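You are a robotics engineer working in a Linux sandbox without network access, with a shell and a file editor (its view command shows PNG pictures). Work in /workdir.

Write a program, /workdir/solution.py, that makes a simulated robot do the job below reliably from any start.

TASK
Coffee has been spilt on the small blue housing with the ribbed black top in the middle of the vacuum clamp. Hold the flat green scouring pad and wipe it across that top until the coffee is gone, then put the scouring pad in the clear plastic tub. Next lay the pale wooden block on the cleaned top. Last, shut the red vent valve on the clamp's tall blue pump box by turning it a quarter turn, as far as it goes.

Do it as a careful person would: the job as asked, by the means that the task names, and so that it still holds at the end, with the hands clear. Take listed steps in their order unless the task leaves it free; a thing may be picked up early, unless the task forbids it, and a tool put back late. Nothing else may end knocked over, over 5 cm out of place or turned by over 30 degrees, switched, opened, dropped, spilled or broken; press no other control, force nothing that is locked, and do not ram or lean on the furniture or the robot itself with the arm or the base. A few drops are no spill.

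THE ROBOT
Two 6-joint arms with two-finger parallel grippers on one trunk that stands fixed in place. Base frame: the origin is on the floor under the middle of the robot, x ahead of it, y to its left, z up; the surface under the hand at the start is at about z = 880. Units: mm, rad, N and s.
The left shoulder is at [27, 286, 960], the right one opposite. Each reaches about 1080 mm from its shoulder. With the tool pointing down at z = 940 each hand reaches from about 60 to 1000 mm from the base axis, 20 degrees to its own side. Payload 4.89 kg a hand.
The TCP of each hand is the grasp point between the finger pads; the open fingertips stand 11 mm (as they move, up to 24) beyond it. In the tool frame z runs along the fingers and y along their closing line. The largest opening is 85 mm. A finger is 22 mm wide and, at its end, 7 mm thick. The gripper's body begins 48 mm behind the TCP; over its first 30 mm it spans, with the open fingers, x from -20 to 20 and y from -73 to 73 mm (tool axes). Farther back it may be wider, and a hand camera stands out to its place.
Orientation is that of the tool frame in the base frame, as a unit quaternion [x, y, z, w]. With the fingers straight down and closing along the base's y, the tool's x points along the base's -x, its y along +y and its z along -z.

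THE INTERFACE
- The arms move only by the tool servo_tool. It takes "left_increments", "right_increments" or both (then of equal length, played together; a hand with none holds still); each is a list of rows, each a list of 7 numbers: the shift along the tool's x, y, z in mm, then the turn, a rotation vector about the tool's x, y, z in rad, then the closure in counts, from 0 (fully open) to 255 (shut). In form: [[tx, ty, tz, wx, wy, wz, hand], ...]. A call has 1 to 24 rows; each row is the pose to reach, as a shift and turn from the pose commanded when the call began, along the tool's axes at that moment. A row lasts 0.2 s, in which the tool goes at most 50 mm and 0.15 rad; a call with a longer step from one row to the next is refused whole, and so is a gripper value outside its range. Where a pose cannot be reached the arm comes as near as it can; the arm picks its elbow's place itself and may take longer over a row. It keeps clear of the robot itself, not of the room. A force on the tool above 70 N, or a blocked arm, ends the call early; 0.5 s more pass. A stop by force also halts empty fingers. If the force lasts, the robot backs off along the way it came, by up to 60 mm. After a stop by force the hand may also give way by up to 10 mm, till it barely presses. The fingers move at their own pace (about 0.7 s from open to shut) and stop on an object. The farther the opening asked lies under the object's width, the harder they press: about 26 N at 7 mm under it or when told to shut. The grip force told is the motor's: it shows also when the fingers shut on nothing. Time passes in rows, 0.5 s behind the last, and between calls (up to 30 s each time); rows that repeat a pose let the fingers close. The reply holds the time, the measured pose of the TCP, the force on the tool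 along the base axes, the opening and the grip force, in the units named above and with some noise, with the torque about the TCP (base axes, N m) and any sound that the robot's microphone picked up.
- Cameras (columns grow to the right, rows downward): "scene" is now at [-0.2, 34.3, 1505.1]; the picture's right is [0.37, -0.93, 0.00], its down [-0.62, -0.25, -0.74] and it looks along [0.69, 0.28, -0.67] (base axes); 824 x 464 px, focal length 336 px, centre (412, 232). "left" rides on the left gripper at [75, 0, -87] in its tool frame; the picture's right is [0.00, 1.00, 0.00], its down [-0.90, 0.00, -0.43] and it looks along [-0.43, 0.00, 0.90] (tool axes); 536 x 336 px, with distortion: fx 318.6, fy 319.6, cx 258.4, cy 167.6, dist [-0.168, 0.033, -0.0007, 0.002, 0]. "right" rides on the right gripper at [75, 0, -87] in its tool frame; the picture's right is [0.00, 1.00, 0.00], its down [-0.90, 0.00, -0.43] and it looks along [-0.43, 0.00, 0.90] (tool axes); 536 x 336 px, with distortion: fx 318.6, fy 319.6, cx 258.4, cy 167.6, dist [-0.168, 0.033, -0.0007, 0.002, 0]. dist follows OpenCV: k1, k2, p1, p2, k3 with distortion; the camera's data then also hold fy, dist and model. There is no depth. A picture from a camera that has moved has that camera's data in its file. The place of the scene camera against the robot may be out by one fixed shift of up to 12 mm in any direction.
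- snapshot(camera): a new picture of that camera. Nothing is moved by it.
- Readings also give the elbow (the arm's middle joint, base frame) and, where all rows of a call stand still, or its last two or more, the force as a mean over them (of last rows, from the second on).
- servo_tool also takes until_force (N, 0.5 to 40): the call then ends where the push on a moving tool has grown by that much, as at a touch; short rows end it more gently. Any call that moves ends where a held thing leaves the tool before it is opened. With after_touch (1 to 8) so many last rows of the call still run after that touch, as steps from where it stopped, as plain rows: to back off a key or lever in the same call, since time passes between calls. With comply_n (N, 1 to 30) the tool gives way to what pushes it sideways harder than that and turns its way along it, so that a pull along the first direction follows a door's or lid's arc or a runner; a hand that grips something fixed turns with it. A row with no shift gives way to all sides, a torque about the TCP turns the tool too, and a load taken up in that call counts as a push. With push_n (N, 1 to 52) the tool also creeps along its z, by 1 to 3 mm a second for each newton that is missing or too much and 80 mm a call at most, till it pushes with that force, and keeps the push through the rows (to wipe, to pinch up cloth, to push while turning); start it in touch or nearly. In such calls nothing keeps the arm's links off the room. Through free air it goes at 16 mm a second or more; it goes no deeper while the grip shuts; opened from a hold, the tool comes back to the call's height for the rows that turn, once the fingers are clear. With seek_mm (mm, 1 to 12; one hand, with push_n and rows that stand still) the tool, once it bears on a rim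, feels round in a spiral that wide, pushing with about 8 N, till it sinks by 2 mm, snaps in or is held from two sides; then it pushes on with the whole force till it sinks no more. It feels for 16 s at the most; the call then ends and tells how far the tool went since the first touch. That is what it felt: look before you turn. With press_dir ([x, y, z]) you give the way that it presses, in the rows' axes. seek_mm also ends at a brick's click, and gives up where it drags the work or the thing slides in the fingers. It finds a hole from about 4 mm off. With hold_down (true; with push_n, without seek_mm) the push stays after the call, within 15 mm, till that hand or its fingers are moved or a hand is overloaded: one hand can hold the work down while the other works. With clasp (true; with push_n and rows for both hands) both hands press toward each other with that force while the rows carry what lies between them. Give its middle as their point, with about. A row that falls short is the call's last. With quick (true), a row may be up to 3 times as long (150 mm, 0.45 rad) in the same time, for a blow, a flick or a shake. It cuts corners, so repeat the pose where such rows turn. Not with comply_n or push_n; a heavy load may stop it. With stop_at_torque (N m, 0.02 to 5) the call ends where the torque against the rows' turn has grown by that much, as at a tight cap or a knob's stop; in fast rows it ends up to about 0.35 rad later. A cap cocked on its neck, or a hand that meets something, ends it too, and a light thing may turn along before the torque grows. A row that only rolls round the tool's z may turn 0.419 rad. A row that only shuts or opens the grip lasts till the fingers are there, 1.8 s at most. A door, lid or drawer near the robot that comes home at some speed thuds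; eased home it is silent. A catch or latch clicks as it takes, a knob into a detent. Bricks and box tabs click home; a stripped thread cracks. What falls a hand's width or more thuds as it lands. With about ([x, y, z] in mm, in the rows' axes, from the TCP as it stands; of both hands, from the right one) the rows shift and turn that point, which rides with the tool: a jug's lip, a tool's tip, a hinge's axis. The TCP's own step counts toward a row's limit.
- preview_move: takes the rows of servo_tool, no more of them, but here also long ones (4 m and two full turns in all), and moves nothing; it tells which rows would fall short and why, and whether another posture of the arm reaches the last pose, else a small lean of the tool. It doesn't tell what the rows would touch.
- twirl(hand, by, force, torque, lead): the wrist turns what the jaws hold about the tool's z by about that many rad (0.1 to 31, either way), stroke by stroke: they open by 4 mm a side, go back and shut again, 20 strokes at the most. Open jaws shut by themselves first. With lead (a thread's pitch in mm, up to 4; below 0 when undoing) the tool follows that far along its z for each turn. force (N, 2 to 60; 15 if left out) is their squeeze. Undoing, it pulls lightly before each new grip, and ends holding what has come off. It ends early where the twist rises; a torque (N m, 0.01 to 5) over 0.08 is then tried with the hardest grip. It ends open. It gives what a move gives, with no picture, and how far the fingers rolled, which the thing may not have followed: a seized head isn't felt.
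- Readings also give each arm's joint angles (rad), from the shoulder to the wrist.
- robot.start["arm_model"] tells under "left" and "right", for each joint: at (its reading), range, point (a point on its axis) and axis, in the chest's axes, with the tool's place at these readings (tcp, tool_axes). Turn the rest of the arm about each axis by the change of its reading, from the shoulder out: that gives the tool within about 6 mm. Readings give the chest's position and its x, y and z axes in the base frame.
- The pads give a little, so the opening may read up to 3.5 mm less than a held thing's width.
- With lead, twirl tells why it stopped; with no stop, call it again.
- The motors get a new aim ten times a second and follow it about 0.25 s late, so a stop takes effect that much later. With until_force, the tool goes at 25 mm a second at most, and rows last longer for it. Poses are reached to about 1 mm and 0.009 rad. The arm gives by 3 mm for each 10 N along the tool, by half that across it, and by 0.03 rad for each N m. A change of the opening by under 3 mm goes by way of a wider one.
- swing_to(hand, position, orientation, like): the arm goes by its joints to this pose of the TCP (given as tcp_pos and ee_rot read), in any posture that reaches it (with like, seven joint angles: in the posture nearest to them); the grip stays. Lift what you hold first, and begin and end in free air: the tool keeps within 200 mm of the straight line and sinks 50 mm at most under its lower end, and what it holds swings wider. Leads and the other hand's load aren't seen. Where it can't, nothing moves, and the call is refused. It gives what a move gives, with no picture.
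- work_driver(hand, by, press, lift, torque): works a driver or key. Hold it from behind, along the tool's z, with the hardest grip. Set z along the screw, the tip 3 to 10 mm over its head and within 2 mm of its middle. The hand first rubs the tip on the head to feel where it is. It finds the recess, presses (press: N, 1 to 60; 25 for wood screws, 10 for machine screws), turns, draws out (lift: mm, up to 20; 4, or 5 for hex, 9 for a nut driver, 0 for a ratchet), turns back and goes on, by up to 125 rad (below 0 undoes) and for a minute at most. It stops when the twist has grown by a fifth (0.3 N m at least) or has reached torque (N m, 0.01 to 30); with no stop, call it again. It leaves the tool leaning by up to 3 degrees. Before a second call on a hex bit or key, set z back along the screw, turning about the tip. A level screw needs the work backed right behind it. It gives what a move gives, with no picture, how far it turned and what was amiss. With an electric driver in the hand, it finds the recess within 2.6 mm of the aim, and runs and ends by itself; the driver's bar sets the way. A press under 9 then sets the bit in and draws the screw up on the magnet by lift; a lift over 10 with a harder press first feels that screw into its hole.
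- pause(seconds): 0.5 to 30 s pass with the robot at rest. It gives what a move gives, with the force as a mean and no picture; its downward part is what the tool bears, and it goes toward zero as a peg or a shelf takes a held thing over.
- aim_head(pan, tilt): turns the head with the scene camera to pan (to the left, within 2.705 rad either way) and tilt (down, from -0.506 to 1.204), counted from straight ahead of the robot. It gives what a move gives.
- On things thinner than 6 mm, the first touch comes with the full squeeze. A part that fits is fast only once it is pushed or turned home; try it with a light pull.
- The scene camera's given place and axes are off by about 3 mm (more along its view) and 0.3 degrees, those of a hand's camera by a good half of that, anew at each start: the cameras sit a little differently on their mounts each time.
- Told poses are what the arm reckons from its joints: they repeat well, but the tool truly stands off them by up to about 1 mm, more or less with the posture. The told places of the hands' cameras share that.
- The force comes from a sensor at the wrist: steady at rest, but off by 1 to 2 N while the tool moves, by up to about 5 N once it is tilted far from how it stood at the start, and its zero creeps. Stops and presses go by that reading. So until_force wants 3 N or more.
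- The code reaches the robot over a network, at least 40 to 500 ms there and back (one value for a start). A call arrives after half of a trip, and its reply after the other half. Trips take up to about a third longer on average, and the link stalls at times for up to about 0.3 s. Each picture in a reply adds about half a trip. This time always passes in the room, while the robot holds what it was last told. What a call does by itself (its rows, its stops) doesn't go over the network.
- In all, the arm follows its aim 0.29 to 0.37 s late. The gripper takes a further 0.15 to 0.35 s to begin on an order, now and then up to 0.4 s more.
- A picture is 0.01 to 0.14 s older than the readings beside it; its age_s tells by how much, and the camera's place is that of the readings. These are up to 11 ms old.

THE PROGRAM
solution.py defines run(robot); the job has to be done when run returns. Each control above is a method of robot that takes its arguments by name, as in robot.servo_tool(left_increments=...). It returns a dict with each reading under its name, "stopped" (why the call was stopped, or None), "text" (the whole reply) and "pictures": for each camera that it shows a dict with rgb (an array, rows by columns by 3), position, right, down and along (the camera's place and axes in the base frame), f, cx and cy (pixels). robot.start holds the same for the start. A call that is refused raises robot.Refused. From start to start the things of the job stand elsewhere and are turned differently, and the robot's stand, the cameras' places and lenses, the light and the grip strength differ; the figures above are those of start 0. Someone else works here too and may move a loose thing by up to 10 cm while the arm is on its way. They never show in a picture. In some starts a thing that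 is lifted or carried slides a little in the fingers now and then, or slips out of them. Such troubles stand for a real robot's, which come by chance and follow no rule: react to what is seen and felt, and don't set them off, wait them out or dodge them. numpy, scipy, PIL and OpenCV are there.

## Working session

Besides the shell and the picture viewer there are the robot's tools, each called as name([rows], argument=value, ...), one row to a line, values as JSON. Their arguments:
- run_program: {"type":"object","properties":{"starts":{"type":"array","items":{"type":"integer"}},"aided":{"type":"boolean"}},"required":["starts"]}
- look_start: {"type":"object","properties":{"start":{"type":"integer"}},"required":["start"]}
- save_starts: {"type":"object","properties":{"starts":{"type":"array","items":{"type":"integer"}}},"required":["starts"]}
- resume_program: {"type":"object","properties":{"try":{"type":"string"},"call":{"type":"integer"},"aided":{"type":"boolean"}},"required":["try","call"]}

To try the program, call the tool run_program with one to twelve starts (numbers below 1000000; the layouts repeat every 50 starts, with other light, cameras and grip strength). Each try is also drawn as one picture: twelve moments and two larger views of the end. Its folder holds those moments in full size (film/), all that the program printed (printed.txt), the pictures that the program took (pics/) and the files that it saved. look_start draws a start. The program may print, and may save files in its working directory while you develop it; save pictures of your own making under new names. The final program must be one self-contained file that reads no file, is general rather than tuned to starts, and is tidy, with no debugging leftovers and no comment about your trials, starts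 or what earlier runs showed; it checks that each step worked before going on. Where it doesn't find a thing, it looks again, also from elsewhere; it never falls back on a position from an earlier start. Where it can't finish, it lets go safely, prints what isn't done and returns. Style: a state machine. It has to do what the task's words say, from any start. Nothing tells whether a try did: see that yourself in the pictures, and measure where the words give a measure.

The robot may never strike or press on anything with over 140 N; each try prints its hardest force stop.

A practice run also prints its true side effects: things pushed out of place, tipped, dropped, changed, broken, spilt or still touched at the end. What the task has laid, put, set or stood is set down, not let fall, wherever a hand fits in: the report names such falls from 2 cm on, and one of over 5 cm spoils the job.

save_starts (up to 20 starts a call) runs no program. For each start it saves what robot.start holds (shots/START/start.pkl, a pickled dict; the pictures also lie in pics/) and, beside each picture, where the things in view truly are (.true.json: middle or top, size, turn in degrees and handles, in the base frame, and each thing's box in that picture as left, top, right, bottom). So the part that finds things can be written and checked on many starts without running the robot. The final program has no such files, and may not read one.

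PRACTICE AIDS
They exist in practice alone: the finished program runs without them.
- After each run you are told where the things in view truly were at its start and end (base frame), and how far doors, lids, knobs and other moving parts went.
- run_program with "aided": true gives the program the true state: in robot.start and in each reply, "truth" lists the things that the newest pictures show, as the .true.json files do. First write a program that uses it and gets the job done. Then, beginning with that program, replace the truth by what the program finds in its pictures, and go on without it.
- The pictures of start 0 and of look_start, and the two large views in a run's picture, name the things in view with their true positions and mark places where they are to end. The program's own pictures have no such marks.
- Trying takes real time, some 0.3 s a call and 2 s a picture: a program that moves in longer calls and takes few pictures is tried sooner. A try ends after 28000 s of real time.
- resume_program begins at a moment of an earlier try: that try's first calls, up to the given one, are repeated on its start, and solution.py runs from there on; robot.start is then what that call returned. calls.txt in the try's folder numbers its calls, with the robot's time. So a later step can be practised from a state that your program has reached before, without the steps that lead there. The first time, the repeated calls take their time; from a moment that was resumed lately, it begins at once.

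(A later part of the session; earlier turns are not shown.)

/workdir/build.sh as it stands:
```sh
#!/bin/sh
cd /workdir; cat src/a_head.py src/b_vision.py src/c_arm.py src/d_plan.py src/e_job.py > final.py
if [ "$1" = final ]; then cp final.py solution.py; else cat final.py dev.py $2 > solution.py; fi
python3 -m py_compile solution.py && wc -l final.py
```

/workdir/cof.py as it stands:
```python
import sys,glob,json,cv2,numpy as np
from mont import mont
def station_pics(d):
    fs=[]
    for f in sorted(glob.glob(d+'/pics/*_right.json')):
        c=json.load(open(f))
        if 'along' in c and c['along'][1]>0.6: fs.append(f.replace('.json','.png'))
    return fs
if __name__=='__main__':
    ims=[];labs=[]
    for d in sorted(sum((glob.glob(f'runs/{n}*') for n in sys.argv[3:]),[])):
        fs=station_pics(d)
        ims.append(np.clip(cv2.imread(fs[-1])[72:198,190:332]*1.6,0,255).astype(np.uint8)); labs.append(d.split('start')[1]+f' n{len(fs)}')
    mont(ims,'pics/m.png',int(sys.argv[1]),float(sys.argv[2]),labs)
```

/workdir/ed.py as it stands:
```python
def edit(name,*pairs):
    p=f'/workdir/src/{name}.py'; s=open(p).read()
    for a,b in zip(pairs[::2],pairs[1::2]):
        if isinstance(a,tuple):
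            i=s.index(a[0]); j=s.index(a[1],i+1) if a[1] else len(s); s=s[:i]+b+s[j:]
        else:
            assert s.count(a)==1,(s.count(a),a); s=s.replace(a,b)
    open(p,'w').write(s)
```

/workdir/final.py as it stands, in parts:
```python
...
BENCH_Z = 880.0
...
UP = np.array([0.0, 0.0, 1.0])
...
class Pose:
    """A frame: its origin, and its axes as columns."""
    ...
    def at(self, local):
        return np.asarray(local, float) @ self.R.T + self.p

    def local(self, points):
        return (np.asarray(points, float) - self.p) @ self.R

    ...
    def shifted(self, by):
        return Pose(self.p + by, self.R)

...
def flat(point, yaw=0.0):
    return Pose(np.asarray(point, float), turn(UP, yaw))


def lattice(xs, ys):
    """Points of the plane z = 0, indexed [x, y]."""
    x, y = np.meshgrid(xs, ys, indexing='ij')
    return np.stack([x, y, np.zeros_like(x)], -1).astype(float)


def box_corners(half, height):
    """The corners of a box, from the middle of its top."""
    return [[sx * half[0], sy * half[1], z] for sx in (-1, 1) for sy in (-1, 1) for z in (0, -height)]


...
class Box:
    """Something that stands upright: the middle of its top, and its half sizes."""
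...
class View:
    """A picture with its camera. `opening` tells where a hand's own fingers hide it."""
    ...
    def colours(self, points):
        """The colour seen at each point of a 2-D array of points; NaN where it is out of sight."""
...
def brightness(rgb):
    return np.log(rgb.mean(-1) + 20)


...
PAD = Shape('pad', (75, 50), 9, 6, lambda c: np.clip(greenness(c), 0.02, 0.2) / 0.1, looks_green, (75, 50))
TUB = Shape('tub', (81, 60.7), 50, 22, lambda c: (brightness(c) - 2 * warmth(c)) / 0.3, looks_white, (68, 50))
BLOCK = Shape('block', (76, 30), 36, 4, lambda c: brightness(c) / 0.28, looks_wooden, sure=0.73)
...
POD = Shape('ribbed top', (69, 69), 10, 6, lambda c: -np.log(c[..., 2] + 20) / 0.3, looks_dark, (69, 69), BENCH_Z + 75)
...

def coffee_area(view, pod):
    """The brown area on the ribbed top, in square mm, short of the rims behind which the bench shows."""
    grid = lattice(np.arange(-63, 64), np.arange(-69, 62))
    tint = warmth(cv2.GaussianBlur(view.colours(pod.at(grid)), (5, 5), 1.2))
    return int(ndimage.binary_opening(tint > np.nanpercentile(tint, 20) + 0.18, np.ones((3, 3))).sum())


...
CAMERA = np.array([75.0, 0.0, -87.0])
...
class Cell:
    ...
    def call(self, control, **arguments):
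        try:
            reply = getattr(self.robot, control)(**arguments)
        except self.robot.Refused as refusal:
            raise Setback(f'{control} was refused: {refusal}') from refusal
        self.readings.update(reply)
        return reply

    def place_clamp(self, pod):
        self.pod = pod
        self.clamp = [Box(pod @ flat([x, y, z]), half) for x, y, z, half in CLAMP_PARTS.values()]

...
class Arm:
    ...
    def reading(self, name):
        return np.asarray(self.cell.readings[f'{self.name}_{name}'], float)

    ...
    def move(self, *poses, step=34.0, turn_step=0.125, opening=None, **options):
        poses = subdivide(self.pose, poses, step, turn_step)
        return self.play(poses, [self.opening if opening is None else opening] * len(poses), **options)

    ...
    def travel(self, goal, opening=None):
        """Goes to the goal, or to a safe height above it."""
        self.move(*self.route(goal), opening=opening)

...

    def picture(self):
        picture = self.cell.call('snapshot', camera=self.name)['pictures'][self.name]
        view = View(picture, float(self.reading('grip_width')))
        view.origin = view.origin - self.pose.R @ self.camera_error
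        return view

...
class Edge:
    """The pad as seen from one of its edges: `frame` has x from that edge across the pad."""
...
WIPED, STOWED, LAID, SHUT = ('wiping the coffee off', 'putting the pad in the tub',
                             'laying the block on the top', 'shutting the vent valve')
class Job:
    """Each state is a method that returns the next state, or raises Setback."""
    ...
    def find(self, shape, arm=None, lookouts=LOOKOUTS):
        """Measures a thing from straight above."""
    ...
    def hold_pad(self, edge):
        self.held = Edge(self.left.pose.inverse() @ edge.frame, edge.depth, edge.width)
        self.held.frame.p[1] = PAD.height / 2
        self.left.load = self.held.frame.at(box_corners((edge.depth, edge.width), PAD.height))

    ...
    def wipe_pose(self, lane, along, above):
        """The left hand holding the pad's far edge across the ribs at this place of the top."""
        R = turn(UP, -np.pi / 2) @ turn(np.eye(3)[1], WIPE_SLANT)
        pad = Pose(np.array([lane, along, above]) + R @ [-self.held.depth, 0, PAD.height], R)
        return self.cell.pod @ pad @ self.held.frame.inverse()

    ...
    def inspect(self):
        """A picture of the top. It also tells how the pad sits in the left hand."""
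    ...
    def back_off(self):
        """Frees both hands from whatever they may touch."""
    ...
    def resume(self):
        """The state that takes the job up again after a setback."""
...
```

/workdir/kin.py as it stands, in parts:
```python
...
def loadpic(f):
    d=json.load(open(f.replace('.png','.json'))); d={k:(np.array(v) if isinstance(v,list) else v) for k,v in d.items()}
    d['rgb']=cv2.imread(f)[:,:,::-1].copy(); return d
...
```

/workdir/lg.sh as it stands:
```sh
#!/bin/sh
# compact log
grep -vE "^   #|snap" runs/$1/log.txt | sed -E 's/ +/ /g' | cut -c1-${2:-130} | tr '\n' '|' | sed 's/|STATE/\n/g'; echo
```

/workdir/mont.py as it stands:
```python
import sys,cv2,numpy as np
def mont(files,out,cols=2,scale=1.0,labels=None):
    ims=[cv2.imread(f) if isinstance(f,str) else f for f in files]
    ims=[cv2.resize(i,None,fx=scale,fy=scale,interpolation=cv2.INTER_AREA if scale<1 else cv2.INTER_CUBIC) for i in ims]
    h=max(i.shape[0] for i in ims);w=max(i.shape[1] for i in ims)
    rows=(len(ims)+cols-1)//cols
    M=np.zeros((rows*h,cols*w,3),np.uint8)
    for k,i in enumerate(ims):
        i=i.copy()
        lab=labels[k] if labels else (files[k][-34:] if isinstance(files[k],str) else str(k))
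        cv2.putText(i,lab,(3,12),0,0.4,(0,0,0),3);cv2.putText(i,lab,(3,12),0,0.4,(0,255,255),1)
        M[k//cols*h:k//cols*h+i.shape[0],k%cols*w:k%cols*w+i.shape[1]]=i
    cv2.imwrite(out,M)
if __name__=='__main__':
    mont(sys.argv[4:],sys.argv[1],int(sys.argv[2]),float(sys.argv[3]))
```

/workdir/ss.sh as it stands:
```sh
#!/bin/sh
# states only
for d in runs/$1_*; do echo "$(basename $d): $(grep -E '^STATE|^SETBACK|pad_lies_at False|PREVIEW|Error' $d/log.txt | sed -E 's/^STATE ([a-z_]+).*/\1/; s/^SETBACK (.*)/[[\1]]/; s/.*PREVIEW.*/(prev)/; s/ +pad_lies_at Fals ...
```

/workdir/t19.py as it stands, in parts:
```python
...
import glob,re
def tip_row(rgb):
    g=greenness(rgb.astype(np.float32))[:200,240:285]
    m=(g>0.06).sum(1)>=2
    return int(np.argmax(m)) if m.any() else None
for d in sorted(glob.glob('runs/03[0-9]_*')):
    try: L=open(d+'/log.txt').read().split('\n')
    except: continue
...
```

View /workdir/pics/m.png

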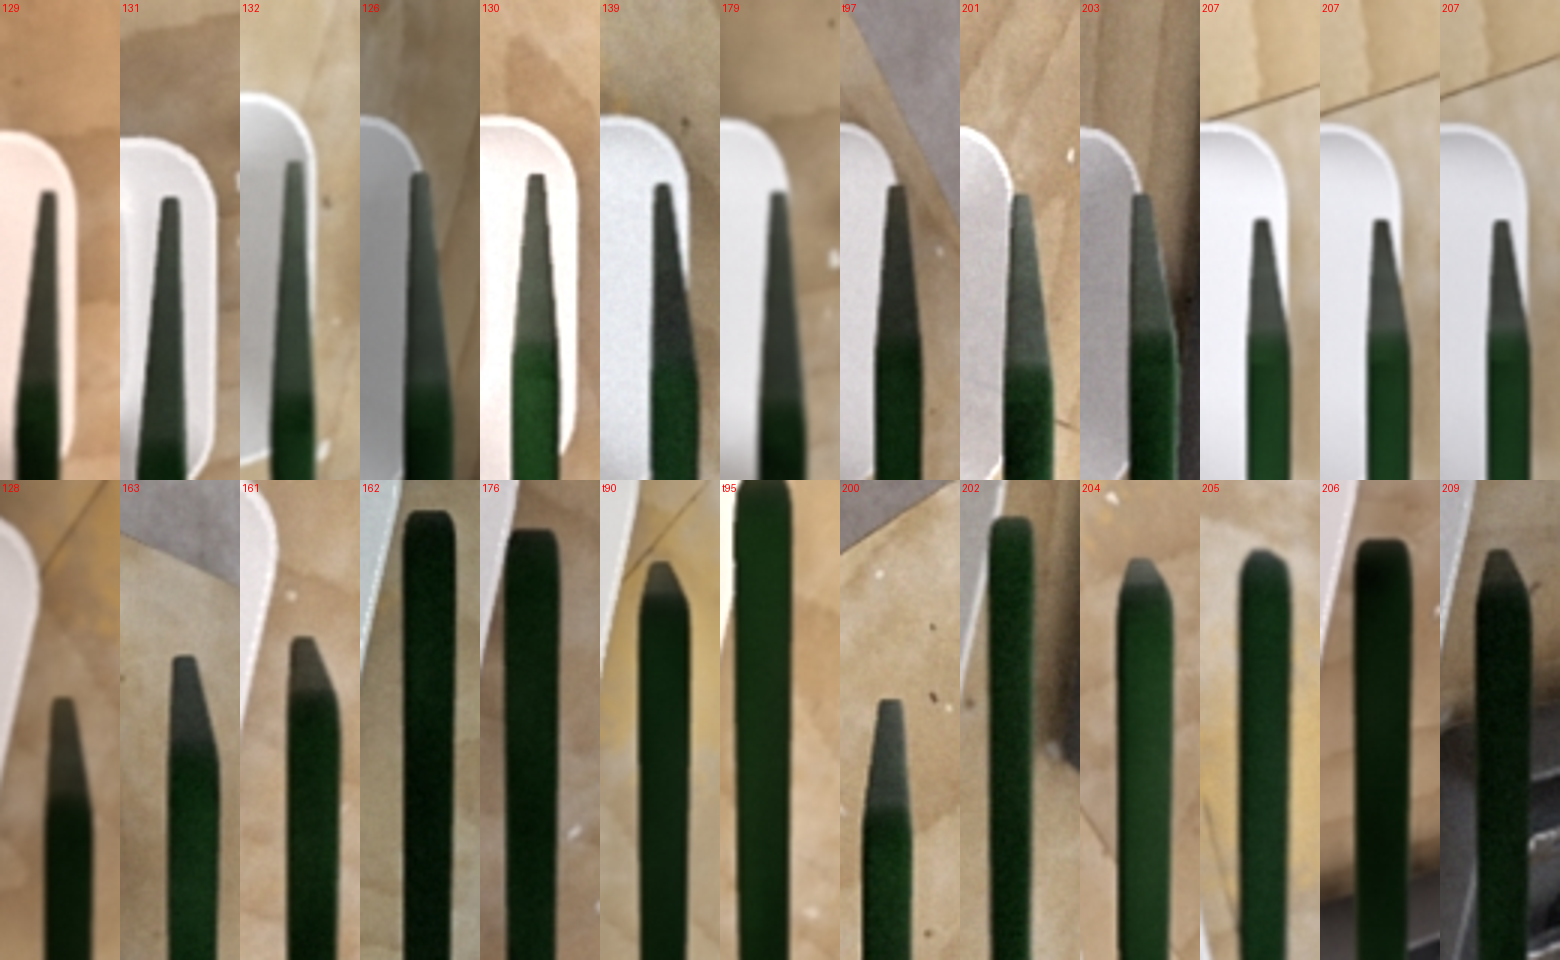

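```bash
cd /workdir && python3 - <<'EOF'
s=open('t19.py').read()
a=s.index('def tip_row'); b=s.index('for d in sorted')
s=s[:a]+'''def tip_row(rgb):
    b=brightness(rgb.astype(np.float32))[:130,235:290]
    th=(cv2.morphologyEx(b,cv2.MORPH_CLOSE,np.ones((1,23)))-b)[:,17:38].max(1)
    m=ndimage.uniform_filter1d(th,3)>0.5*np.median(th[75:100])
    return int(np.nonzero(~m[:100])[0].max()+1) if (~m[:100]).any() else 0
'''+s[b:]
open('t19.py','w').write(s)
EOF
python3 t19.py | sort -k3,3 -s | awk '{print $1,$3,$5,$7,$9}' | column -c 160
```

```text
bash: column: command not found
```

```bash
cd /workdir && python3 t19.py | sort -k3,3 -s | awk '{print substr($1,10),$3,$5,$7}' | paste - - - - - -
```

```text
100 50 78 0.2	104 50 28 -4.3	105 50 25 -1.3	106 50 19 3.5	106 50 20 3.0	110 50 30 -1.9
111 50 36 -1.2	112 50 23 0.9	113 50 52 0.2	115 50 69 -2.1	122 50 4 8.4	116 50 14 5.9
117 50 10 6.0	120 50 55 -8.8	121 50 22 -0.7	123 50 10 5.0	124 50 25 -2.0	128 50 73 -0.2
163 50 59 0.1	161 50 54 -0.3	162 50 11 4.7	176 50 17 2.4	90 50 32 -3.3	95 50 0 8.9
200 50 72 1.6	202 50 14 2.1	204 50 34 -2.5	205 50 25 1.2	206 50 20 1.4	209 50 23 1.5
103 75 62 -1.4	108 75 0 39.4	114 75 62 19.2	113 75 64 3.4	118 75 63 0.1	119 75 58 4.2
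125 75 45 0.0	129 75 64 -1.6	131 75 66 3.4	132 75 54 1.0	126 75 59 0.6	130 75 58 0.5
139 75 61 0.2	179 75 65 -1.4	97 75 62 -0.9	201 75 66 -2.0	203 75 65 -0.1	207 75 73 -7.5
207 75 73 -7.5	207 75 74 -8.2	207 75 73 -7.5	208 75 0 44.1		
```

```bash
cd /workdir && ./lg.sh 030_start114 | grep -E "take_pad|wipe|check_top|stow|check_tub" | cut -c1-330; echo; ./lg.sh 033_start120 | grep -E "take_pad|wipe|check_top|stow|check_tub" | cut -c1-330; echo; ./ss.sh 039; grep -h -A3 "STATE check_top" runs/03[0-9]_*/log.txt | grep -o "locate pad.*" | awk '{print $NF=="" ? $3 : $5}' | sort | uniq -c
```

```text
 take_pad #39 t59.8| pad_lies_at True| HELD d75 [-18.4 4.5 53.4] turn -0.1 cam [-0.1 -1.6 5.5] [ 2.1 -0.7 -0.1]
 wipe #50 t84.8| locate pad (457.7,-22.5,1056.6) -93.0 q0.90 ERR [-0.3 0.1 -0.1]| HELD d75 [-17.4 4.5 58.8] turn -2.0 cam [-0.1 -1.6 5.5] [ 2.1 -0.7 -0.1]
 check_top #61 t113.8| locate pad (456.4,-18.4,1059.7) -90.3 q0.85 ERR [0.5 0.2 0. ]| HELD d75 [-18.1 4.5 59.3] turn -2.2 cam [-0.1 -1.6 5.5] [ 2.1 -0.7 -0.1]| coffee_area 0
 stow_pad #63 t114.9| still_at tub True q0.75 [ 0.7 -5.5 0. ]| locate tub (370.7,413.3,930.0) 106.0 q0.89 ERR [-0.3 0.3 -0. ]| locate block (540.2,214.4,916.0) 20.4 q0.97 ERR [-2.8 2.4 0. ]| HELD d75 [-18.4 4.5 56.2] turn -2.0 cam [-0.1 -1.6 5.5] [ 2.1 -0.7 -0.1]
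 check_tub #74 t144.8| loose_pad None| loose_pad (373.8,395.3,918.1) 106.1 tilt 20 ctr [374. 394. 914.] TRUE [375.0, 395.0, 914.0] y106.0 t20

 take_pad #36 t58.6| pad_lies_at True| HELD d50 [-6. 4.5 28.5] turn -0.0 cam [-0.5 -0. 4.2] [-0.4 -2.6 -0.9]
 wipe #47 t85.4| locate pad (457.0,-43.4,1044.2) 0.1 q0.95 ERR [0.9 0.2 0.5]| HELD d50 [-7.5 4.5 32.3] turn -0.1 cam [-0.5 -0. 4.2] [-0.4 -2.6 -0.9]
 check_top #58 t111.5| locate pad (458.7,-40.0,1045.7) -0.1 q0.93 ERR [ 0.7 0.6 -0. ]| HELD d50 [-7.3 4.5 32.6] turn -0.1 cam [-0.5 -0. 4.2] [-0.4 -2.6 -0.9]| coffee_area 0
 stow_pad #60 t112.7| still_at tub True q0.69 [-0. -1.8 0. ]| locate tub None | locate block (547.3,112.1,916.0) 142.7 q1.00 ERR [-4.7 -6.9 0. ]| HELD d50 [-7.3 4.5 26.4] turn 0.2 cam [-0.5 -0. 4.2] [-0.4 -2.6 -0.9]
 check_tub #70 t138.5| loose_pad (479.4,531.3,913.0) 175.1 tilt 19 ctr [478. 532. 909.] TRUE [478.0, 530.0, 912.0] y175.0 t18

039_start200: S T W TUB B check_block V clear_hands 
039_start201: S T W TUB find_block take_block B check_block V clear_hands 
039_start202: S T W TUB B check_block V clear_hands 
039_start203: S T W TUB B [[SLIP]] B check_block V clear_hands 
039_start204: S S S T W TUB B check_block V clear_hands 
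039_start205: S T W TUB B [[SLIP]] B [[SLIP]] B [[SLIP]] B check_block V clear_hands 
039_start206: S S S T W TUB B check_block V clear_hands 
039_start207: S T wipe [[SLIP]] nb N N S nudge_pad nb S T W stow_pad [[Setback the pad caught on the tub's wall]] find_tub stow_pad [[Setback the pad caught on the tub's wall]] find_tub stow_pad [[Setback the pad caught on the tub's wall]] find_tub stow_pad [[Setback the pad caught on the tub's wall]] find_tub give_up clear_hands 
039_start208: S (moved) (moved) S T W TUB B check_block V clear_hands 
039_start209: S S T W TUB B check_block V clear_hands 
      1 q0.72
      4 q0.75
      3 q0.80
      3 q0.82
      4 q0.85
      3 q0.88
      4 q0.90
      3 q0.91
      7 q0.93
      3 q0.94
      6 q0.95
      1 q0.96
      3 q0.97
      3 q0.98
```

```bash
cd /workdir && python3 cof.py 5 2.2 039
```

```text
(no output)
```

View /workdir/pics/m.png

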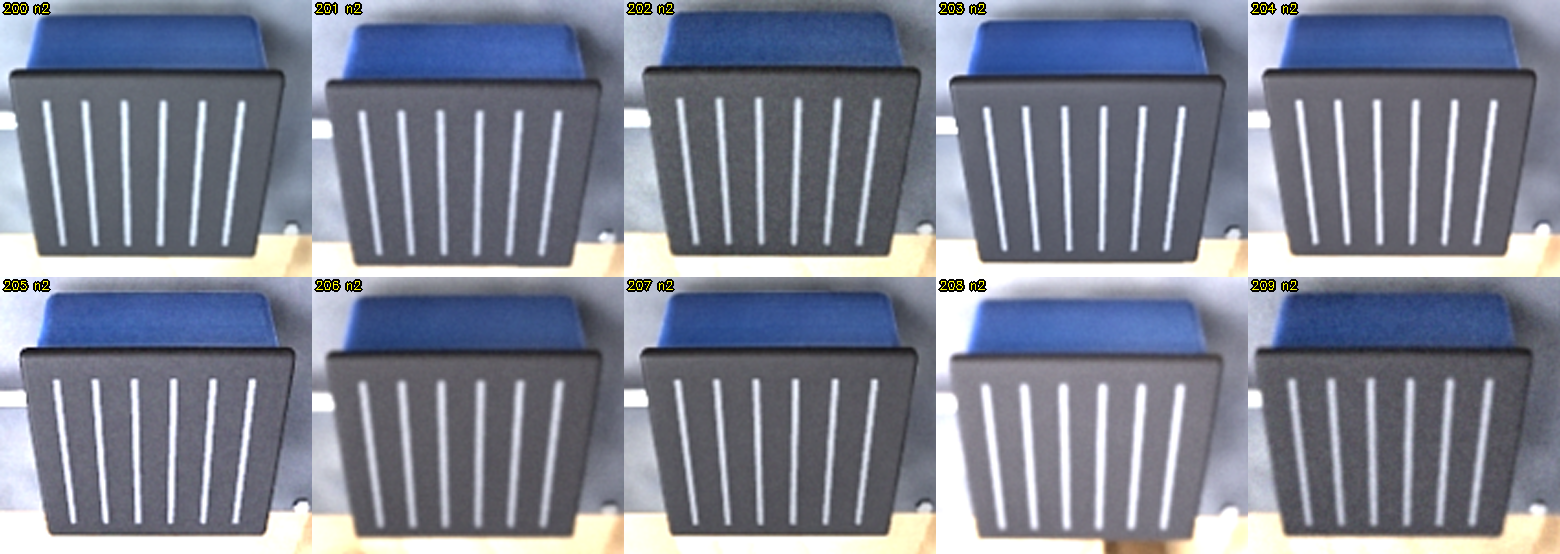

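```bash
cd /workdir && python3 - <<'EOF'
from ed import edit
edit('e_job',
'''    def settle_pad(self):
''',
'''    def check_grip(self):
        """Measures the tub again, and then the pad, which may have slid in the fingers."""
        self.find(TUB, self.left)
        self.left.travel(self.wipe_pose(*SHOWN))
        self.inspect()
        return self.stow_pad

    def settle_pad(self):
''',
"self.left.travel(self.wipe_pose(0, 85, 45))", "self.left.travel(self.wipe_pose(*SHOWN))",
"self.left.move(self.wipe_pose(0, 85, 45))", "self.left.move(self.wipe_pose(*SHOWN))",
"WIPE_FORCE = 3.5\n", "WIPE_FORCE = 3.5\nSHOWN = (0, 85, 45)             # where the held pad's far edge waits beside the top to be looked at\n",
"STOWED: self.find_tub if has_pad", "STOWED: self.check_grip if has_pad")
EOF
sed -i 's/find_neighbours'"'"'.split/find_neighbours check_grip'"'"'.split/' dev.py
cat > x2.py <<'EOF'

def run(robot):
    job = Job(robot); c = job.cell
    c.place_clamp(flat([458.4, -209.5, 965.0], -0.003))
    job.bench = Box(flat([726.8, 0, BENCH_Z]), (500, 1500))
    job.left.camera_error = np.array([-0.7, 1.3, 3]); job.right.camera_error = np.array([-1.1, 0.5, -1.2])
    job.seen = {POD: c.pod, TUB: flat([449.2, 388.2, 930], np.radians(166)), BLOCK: flat([365, 225.2, 916], np.radians(152.4)), PAD: flat([258, 25, 889])}
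    job.to_do = [STOWED, LAID, SHUT]; job.left.opening = 0.0
    t = np.radians(-1.1); x = np.array([np.sin(t), 0, np.cos(t)]); z = np.array([0, 1.0, 0])
    job.hold_pad(Edge(job.left.pose @ Pose(np.array([-0.1, 4.5, 65.4]), np.column_stack([x, np.cross(z, x), z])), 75, 50))
    job.back_off()
    job.survey = job.resume()
    job.run()
EOF
./build.sh dev x2.py
```

```text
1537 final.py
```

resume_program(try="039_start207", call=166, aided=true)

```text
start 207: the program ran to its end; ended at 703 s after 163 calls; force stops 0; side effects: none; picture: runs/040_start207/film.png
truly, at the start (base frame, mm): scouring pad middle [353.0, 15.0, 885.0], turned -141.0 degrees; plastic drip tub middle [450.0, 387.0, 905.0], turned 166.0 degrees; pine offcut middle [365.0, 223.0, 898.0], turned 153.0 degrees; vacuum clamp pod top [458.0, -210.0, 965.0], turned -90.0 degrees; vacuum clamp vent valve middle [723.0, -260.0, 1061.0], turned to 90.0 degrees (shut 0.0, open 90.0); vacuum clamp switch middle [283.0, -130.0, 916.0], slid to 0.0 (shut 0.0, open 14.0)
truly, at the end (base frame, mm): scouring pad middle [467.0, 382.0, 914.0], turned 168.0 degrees; plastic drip tub middle [447.0, 386.0, 905.0], turned 167.0 degrees; pine offcut middle [459.0, -210.0, 983.0], turned 180.0 degrees; vacuum clamp pod top [458.0, -210.0, 965.0], turned -90.0 degrees; vacuum clamp vent valve middle [723.0, -260.0, 1061.0], turned to -0.0 degrees (shut 0.0, open 90.0); bare fibreboard door middle [458.0, -724.0, 925.0], turned -88.0 degrees; bare fibreboard door middle [458.0, -722.0, 907.0], turned -89.0 degrees; cabinet hinge arm middle [712.0, 299.0, 904.0], turned to -0.0 degrees (shut 0.0, open 100.0); cabinet hinge arm middle [712.0, 400.0, 904.0], turned to -0.0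 degrees (shut 0.0, open 100.0); bare fibreboard door middle [458.0, -720.0, 889.0], turned -90.0 degrees
truly, parts that move: vacuum clamp vent valve turns from 0 (shut) to 90 (open) degrees: 90 at the start, -0 to 90 on the way, -0 at the end; vacuum clamp switch slides from 0 (shut) to 14 (open) mm: 0 at the start, 0 to 0 on the way, 0 at the end; cabinet hinge arm turns from 0 (shut) to 100 (open) degrees: -0 at the start, -0 to -0 on the way, -0 at the end; cabinet hinge arm turns from 0 (shut) to 100 (open) degrees: -0 at the start, -0 to -0 on the way, -0 at the end; cabinet hinge arm turns from 0 (shut) to 100 (open) degrees: -0 at the start, -0 to -0 on the way, -0 at the end; cabinet hinge arm turns from 0 (shut) to 100 (open) degrees: -0 at the start, -0 to -0 on the way, -0 at the end; cabinet hinge arm turns from 0 (shut) to 100 (open) degrees: -0 at the start, -0 to -0 on the way, -0 at the end; cabinet hinge arm turns from 0 (shut) to 100 (open) degrees: -0 at the start, -0 to -0 on the way, -0 at the end
check_grip: it slipped out of the left hand
lay_block: it slipped out of the left hand
The job is done.
```

```bash
cd /workdir && ./lg.sh 040_start207 | cut -c1-330
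```

```text
 HELD d75 [-0.1 4.5 65.4] turn -1.1 cam [-0.7 1.3 3. ] [-1.1 0.5 -1.2]
 check_grip #1 t362.4| locate tub (448.9,389.4,930.0) 165.6 q0.94 ERR [-1.1 1.4 0. ]|SETBACK Dropped it slipped out of the left hand
 find_neighbours #7 t381.5| locate block (364.7,224.6,916.0) 152.5 q1.00 ERR [-0.3 0.6 0. ]| locate tub (449.3,389.4,930.0) 165.5 q1.00 ERR [-0.7 1.4 0. ]
 find_pad #14 t395.7| loose_pad (473.7,-55.6,895.0) 87.3 tilt 6 ctr [474. -56. 891.] TRUE [474.0, -56.0, 892.0] y87.0 t6| loose_pad (473.3,-54.9,894.7) -92.5 tilt 6 ctr [473. -55. 890.] TRUE [474.0, -56.0, 892.0] y87.0 t6
 nudge_pad #20 t403.2
 find_neighbours #25 t418.3| locate block (365.2,224.7,916.0) 152.5 q1.00 ERR [0.2 0.7 0. ]| locate tub (449.4,389.6,930.0) 165.5 q1.00 ERR [-0.6 1.6 0. ]
 find_pad #31 t425.9| loose_pad None| loose_pad (444.8,-22.5,893.3) 50.4 tilt 4 ctr [445. -23. 889.] TRUE [446.0, -24.0, 891.0] y50.0 t4
 nudge_pad #37 t434.0
 find_neighbours #43 t452.9| locate block (365.0,224.9,916.0) 152.5 q0.99 ERR [0. 0.9 0. ]| locate tub (449.3,389.3,930.0) 165.5 q1.00 ERR [-0.7 1.3 0. ]
 find_pad #49 t459.9| loose_pad None| loose_pad (412.0,7.0,887.4) -138.4 tilt 0 ctr [412. 7. 883.] TRUE [412.0, 6.0, 885.0] y41.0 t0
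 slide_pad #55 t467.7| plan_push None| plan_push None
 nudge_pad #55 t467.7
 find_neighbours #60 t487.3| locate block (364.9,224.9,916.0) 152.5 q1.00 ERR [-0.1 0.9 0. ]| locate tub (449.1,389.6,930.0) 165.5 q1.00 ERR [-0.9 1.6 0. ]
 find_pad #66 t494.4| loose_pad (370.8,52.7,887.1) -138.4 tilt 0 ctr [371. 53. 883.] TRUE [371.0, 52.0, 885.0] y42.0 t0
 slide_pad #69 t499.4| plan_push face -138 d75 shift 30.0| locate tub (458.9,392.0,930.0) 165.5 q1.00 ERR [8.9 4. 0. ]| locate block None | pad_lies_at True
 find_pad #76 t517.8| loose_pad (347.9,32.6,886.7) -138.1 tilt 1 ctr [348. 33. 882.] TRUE [349.0, 31.0, 885.0] y42.0 t0
 slide_pad #79 t520.5| plan_push face 132 d50 shift 145.0| locate tub (459.0,392.1,930.0) 165.7 q1.00 ERR [9. 4.1 0. ]| locate block None | pad_lies_at True| locate tub None | locate block None | pad_lies_at True
 find_pad #89 t545.2| loose_pad (248.4,142.5,887.4) -138.1 tilt 1 ctr [248. 142. 883.] TRUE [249.0, 141.0, 885.0] y42.0 t0
 take_pad #92 t548.2| pad_lies_at True| HELD d75 [ 0.3 4.5 52.8] turn 0.1 cam [-0.7 1.3 3. ] [-1.1 0.5 -1.2]
 stow_pad #102 t571.9| still_at tub True q0.88 [ 0.7 -0.6 0. ]| locate tub (459.0,392.7,930.0) 166.7 q0.82 ERR [9. 4.7 0. ]| locate block (376.2,226.6,916.0) 151.5 q0.86 ERR [10.2 1.6 0. ]| HELD d75 [ 0.2 4.5 63. ] turn -0.0 cam [-0.7 1.3 3. ] [-1.1 0.5 -1.2]
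 check_tub #111 t595.9| loose_pad (465.4,382.7,915.5) 167.7 tilt 20 ctr [467. 382. 911.] TRUE [467.0, 382.0, 914.0] y168.0 t20
 find_block #114 t598.9| locate block (365.8,226.5,916.0) 151.3 q1.00 ERR [-0.2 1.5 0. ]
 take_block #117 t602.4| still_at block True q0.70 [-1. 0. 0.]
 lay_block #123 t616.2|SETBACK Dropped it slipped out of the left hand
 find_block #125 t620.6| locate block (444.1,57.0,916.0) 170.9 q1.00 ERR [-0.9 2. 0. ]| locate block (444.4,56.6,916.0) 170.8 q1.00 ERR [-0.6 1.6 0. ]
 take_block #131 t626.3| still_at block True q0.71 [-0.6 -0.2 0. ]
 lay_block #137 t638.0
 check_block #144 t652.2| locate block None | locate block None | locate block (459.2,-209.0,1001.0) -0.2 q0.99 ERR [0.2 1. 0. ]
 turn_valve #148 t662.2| locate_valve (723.1,-259.4,1061.0) -45.8
 check_valve #159 t692.6| locate_valve (723.0,-259.3,1061.0) 45.1
 clear_hands #162 t698.3|
```

```bash
cd /workdir && cp src_v7/e_job.py src/e_job.py && python3 - <<'EOF'
from ed import edit
edit('b_vision',
'''def coffee_area(view, pod):
''',
'''def sideways_slide(view, tool, corners):
    """How far the held pad has slid along the tool's x from these corners. Its hand sees it edge-on, as a dark stripe."""
    rays = corners - tool.local(view.origin)
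    slopes = (rays[:, 0] / rays[:, 2]).max() + np.arange(-0.11, 0.11, 0.002)
    sights = lattice(slopes, np.arange(-40, 41) * 0.002) + UP
    shade = brightness(view.colours(view.origin + 100 * sights @ tool.R.T))
    stripe = (ndimage.grey_closing(shade, (1, 37)) - shade)[:, 28:53].max(1)
    fading = np.nan_to_num(-ndimage.gaussian_filter1d(stripe, 2.5, order=1, mode='nearest'))
    return float((slopes[fading.argmax()] * rays[:, 2] - rays[:, 0]).min()) if fading.max() > 0.035 else 0.0


def coffee_area(view, pod):
''')
edit('c_arm',
'''    def picture(self):
        picture = self.cell.call('snapshot', camera=self.name)['pictures'][self.name]
        view = View(picture, float(self.reading('grip_width')))
''',
'''    def picture(self, with_hand=False):
        picture = self.cell.call('snapshot', camera=self.name)['pictures'][self.name]
        view = View(picture, None if with_hand else float(self.reading('grip_width')))
''')
edit('e_job',
'''        self.find(TUB, self.left)
        return self.stow_pad
''',
'''        """Measures the tub again and, against it, the pad, which may have slid in the fingers."""
        arm = self.left
        self.find(TUB, arm)
        slide = sideways_slide(arm.picture(with_hand=True), arm.pose, arm.load)
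        self.hold_pad(replace(self.held, frame=arm.pose @ self.held.frame.shifted([slide, 0, 0])))
        return self.stow_pad
''')
EOF
echo "_trace('sideways_slide')" >> dev.py
./build.sh dev x2.py
cat > t20.py <<'EOF'
from final import *
from kin import loadpic
import glob,re
a=np.arcsin(0.43); CA=np.array([[0,1,0],[-np.cos(a),0,-np.sin(a)],[-np.sin(a),0,np.cos(a)]])
for d in sorted(glob.glob('runs/03[0-9]_*')):
    try: L=open(d+'/log.txt').read().split('\n')
    except: continue
    fs=sorted(f for f in glob.glob(d+'/pics/*left.png') if '/000_' not in f); k=-1; held=None; st=''
    for l in L:
        if l.startswith('STATE'): st=l.split()[1]
        m=re.search(r'HELD d(\d+) \[(.*?)\] turn (\S+) cam \[(.*?)\]',l)
        if m: held=(int(m[1]),np.array(m[2].split(),float),float(m[3]),np.array(m[4].split(),float))
        if 'snap left' in l:
            k+=1
            if st in('stow_pad','find_tub'):
                v=View(loadpic(fs[k])); R=v.axes.T@CA; tool=Pose(v.origin-R@CAMERA,R)
                dep,p,t,ce=held; t=np.radians(t); v.origin=v.origin-R@ce
                x = np.array([np.sin(t), 0, np.cos(t)]); z = np.array([0, 1.0, 0])
                load=Pose(p,np.column_stack([x,np.cross(z,x),z])).at(box_corners((dep,125-dep),9))
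                print(d[14:],dep,st[0],'%.1f'%sideways_slide(v,tool,load))
EOF
python3 t20.py | sort -k2,2 -s | paste - - - - - - - -
```

```text
1544 final.py
100 50 s 0.0	104 50 s -4.2	105 50 s -1.0	106 50 s 0.6	106 50 f 0.6	106 50 f 0.6	106 50 s 0.6	110 50 s -2.8
111 50 s -0.7	112 50 s 0.7	113 50 s 0.0	115 50 s 0.0	122 50 s 0.0	116 50 s 0.0	117 50 s 0.9	120 50 s -0.3
121 50 s -0.8	123 50 s 2.0	124 50 s -1.4	128 50 s -0.4	163 50 s -0.4	161 50 s 0.4	162 50 s 0.2	176 50 s 1.4
90 50 s -1.4	95 50 s 0.0	200 50 s 0.4	202 50 s -2.1	204 50 s -3.6	205 50 s 1.8	206 50 s 0.0	209 50 s 1.0
103 75 s -1.8	108 75 s 12.0	114 75 s -0.9	113 75 s 3.0	118 75 s -0.5	119 75 s 4.0	125 75 s -0.4	129 75 s -2.3
131 75 s 2.8	132 75 s 0.5	126 75 s 0.4	130 75 s 0.0	139 75 s -0.5	179 75 s -1.7	97 75 s -1.4	201 75 s -1.9
203 75 s -0.5	207 75 s -8.3	207 75 f -8.3	207 75 s -8.3	207 75 f -8.3	207 75 s -8.3	207 75 f -8.3	207 75 s -8.3
207 75 f -9.3	208 75 s 9.5						
```

resume_program(try="039_start207", call=166, aided=true)

```text
start 207: the program ran to its end; ended at 497 s after 64 calls; force stops 0; side effects: none; picture: runs/041_start207/film.png
truly, at the start (base frame, mm): scouring pad middle [353.0, 15.0, 885.0], turned -141.0 degrees; plastic drip tub middle [450.0, 387.0, 905.0], turned 166.0 degrees; pine offcut middle [365.0, 223.0, 898.0], turned 153.0 degrees; vacuum clamp pod top [458.0, -210.0, 965.0], turned -90.0 degrees; vacuum clamp vent valve middle [723.0, -260.0, 1061.0], turned to 90.0 degrees (shut 0.0, open 90.0); vacuum clamp switch middle [283.0, -130.0, 916.0], slid to 0.0 (shut 0.0, open 14.0)
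truly, at the end (base frame, mm): scouring pad middle [466.0, 380.0, 914.0], turned -18.0 degrees; plastic drip tub middle [449.0, 388.0, 905.0], turned 165.0 degrees; pine offcut middle [459.0, -210.0, 983.0], turned -180.0 degrees; vacuum clamp pod top [458.0, -210.0, 965.0], turned -90.0 degrees; vacuum clamp vent valve middle [723.0, -260.0, 1061.0], turned to -0.0 degrees (shut 0.0, open 90.0); bare fibreboard door middle [458.0, -724.0, 925.0], turned -88.0 degrees; bare fibreboard door middle [458.0, -722.0, 907.0], turned -89.0 degrees; cabinet hinge arm middle [712.0, 299.0, 904.0], turned to -0.0 degrees (shut 0.0, open 100.0); cabinet hinge arm middle [712.0, 400.0, 904.0], turned to -0.0 degrees (shut 0.0, open 100.0); bare fibreboard door middle [458.0, -720.0, 889.0], turned -90.0 degrees
truly, parts that move: vacuum clamp vent valve turns from 0 (shut) to 90 (open) degrees: 90 at the start, -0 to 90 on the way, -0 at the end; vacuum clamp switch slides from 0 (shut) to 14 (open) mm: 0 at the start, 0 to 0 on the way, 0 at the end; cabinet hinge arm turns from 0 (shut) to 100 (open) degrees: -0 at the start, -0 to -0 on the way, -0 at the end; cabinet hinge arm turns from 0 (shut) to 100 (open) degrees: -0 at the start, -0 to -0 on the way, -0 at the end; cabinet hinge arm turns from 0 (shut) to 100 (open) degrees: -0 at the start, -0 to -0 on the way, -0 at the end; cabinet hinge arm turns from 0 (shut) to 100 (open) degrees: -0 at the start, -0 to -0 on the way, -0 at the end; cabinet hinge arm turns from 0 (shut) to 100 (open) degrees: -0 at the start, -0 to -0 on the way, -0 at the end; cabinet hinge arm turns from 0 (shut) to 100 (open) degrees: -0 at the start, -0 to -0 on the way, -0 at the end
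lay_block: it slipped out of the left hand
The job is done.
```

```bash
cd /workdir; ./lg.sh $(ls -t runs | head -1) | cut -c1-330
```

```text
 HELD d75 [-0.1 4.5 65.4] turn -1.1 cam [-0.7 1.3 3. ] [-1.1 0.5 -1.2]
 find_tub #1 t362.4| locate tub (448.9,389.4,930.0) 165.6 q0.94 ERR [-1.1 1.4 0. ]| sideways_slide -9.69782587185977| HELD d75 [-9.8 4.5 65.4] turn -1.1 cam [-0.7 1.3 3. ] [-1.1 0.5 -1.2]
 stow_pad #5 t365.3| still_at tub True q0.88 [ 0.7 -0.1 0. ]| locate tub (459.1,393.3,930.0) 166.5 q0.79 ERR [9.1 5.3 0. ]| locate block (375.1,225.1,916.0) 152.9 q0.84 ERR [10.1 1.1 0. ]| HELD d75 [-10.1 4.5 67.6] turn -1.0 cam [-0.7 1.3 3. ] [-1.1 0.5 -1.2]
 check_tub #14 t387.5| loose_pad (464.7,381.4,915.0) 162.4 tilt 19 ctr [466. 381. 911.] TRUE [466.0, 380.0, 914.0] y-18.0 t20
 find_block #18 t394.7| locate block (364.9,225.3,916.0) 152.4 q1.00 ERR [-0.1 1.3 0. ]
 take_block #21 t398.0| still_at block True q0.71 [-0.7 0.1 0. ]
 lay_block #27 t412.0|SETBACK Dropped it slipped out of the left hand
 find_block #29 t417.1| locate block (460.1,-18.0,916.0) 0.1 q1.00 ERR [-0.9 1. 0. ]
 take_block #32 t421.3| still_at block True q0.80 [-0.6 -0.1 0. ]
 lay_block #38 t432.8
 check_block #45 t446.7| locate block None | locate block None | locate block (459.3,-209.2,1001.0) -0.1 q0.99 ERR [0.3 0.8 0. ]
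 turn_valve #49 t456.7| locate_valve (723.1,-259.4,1061.0) -45.4
 check_valve #60 t486.7| locate_valve (723.3,-259.4,1061.0) 45.7
 clear_hands #63 t492.3|
```

```bash
cd /workdir && rm -rf src_v7 && cp -r src src_v7 && ./build.sh dev
```

```text
1544 final.py
```

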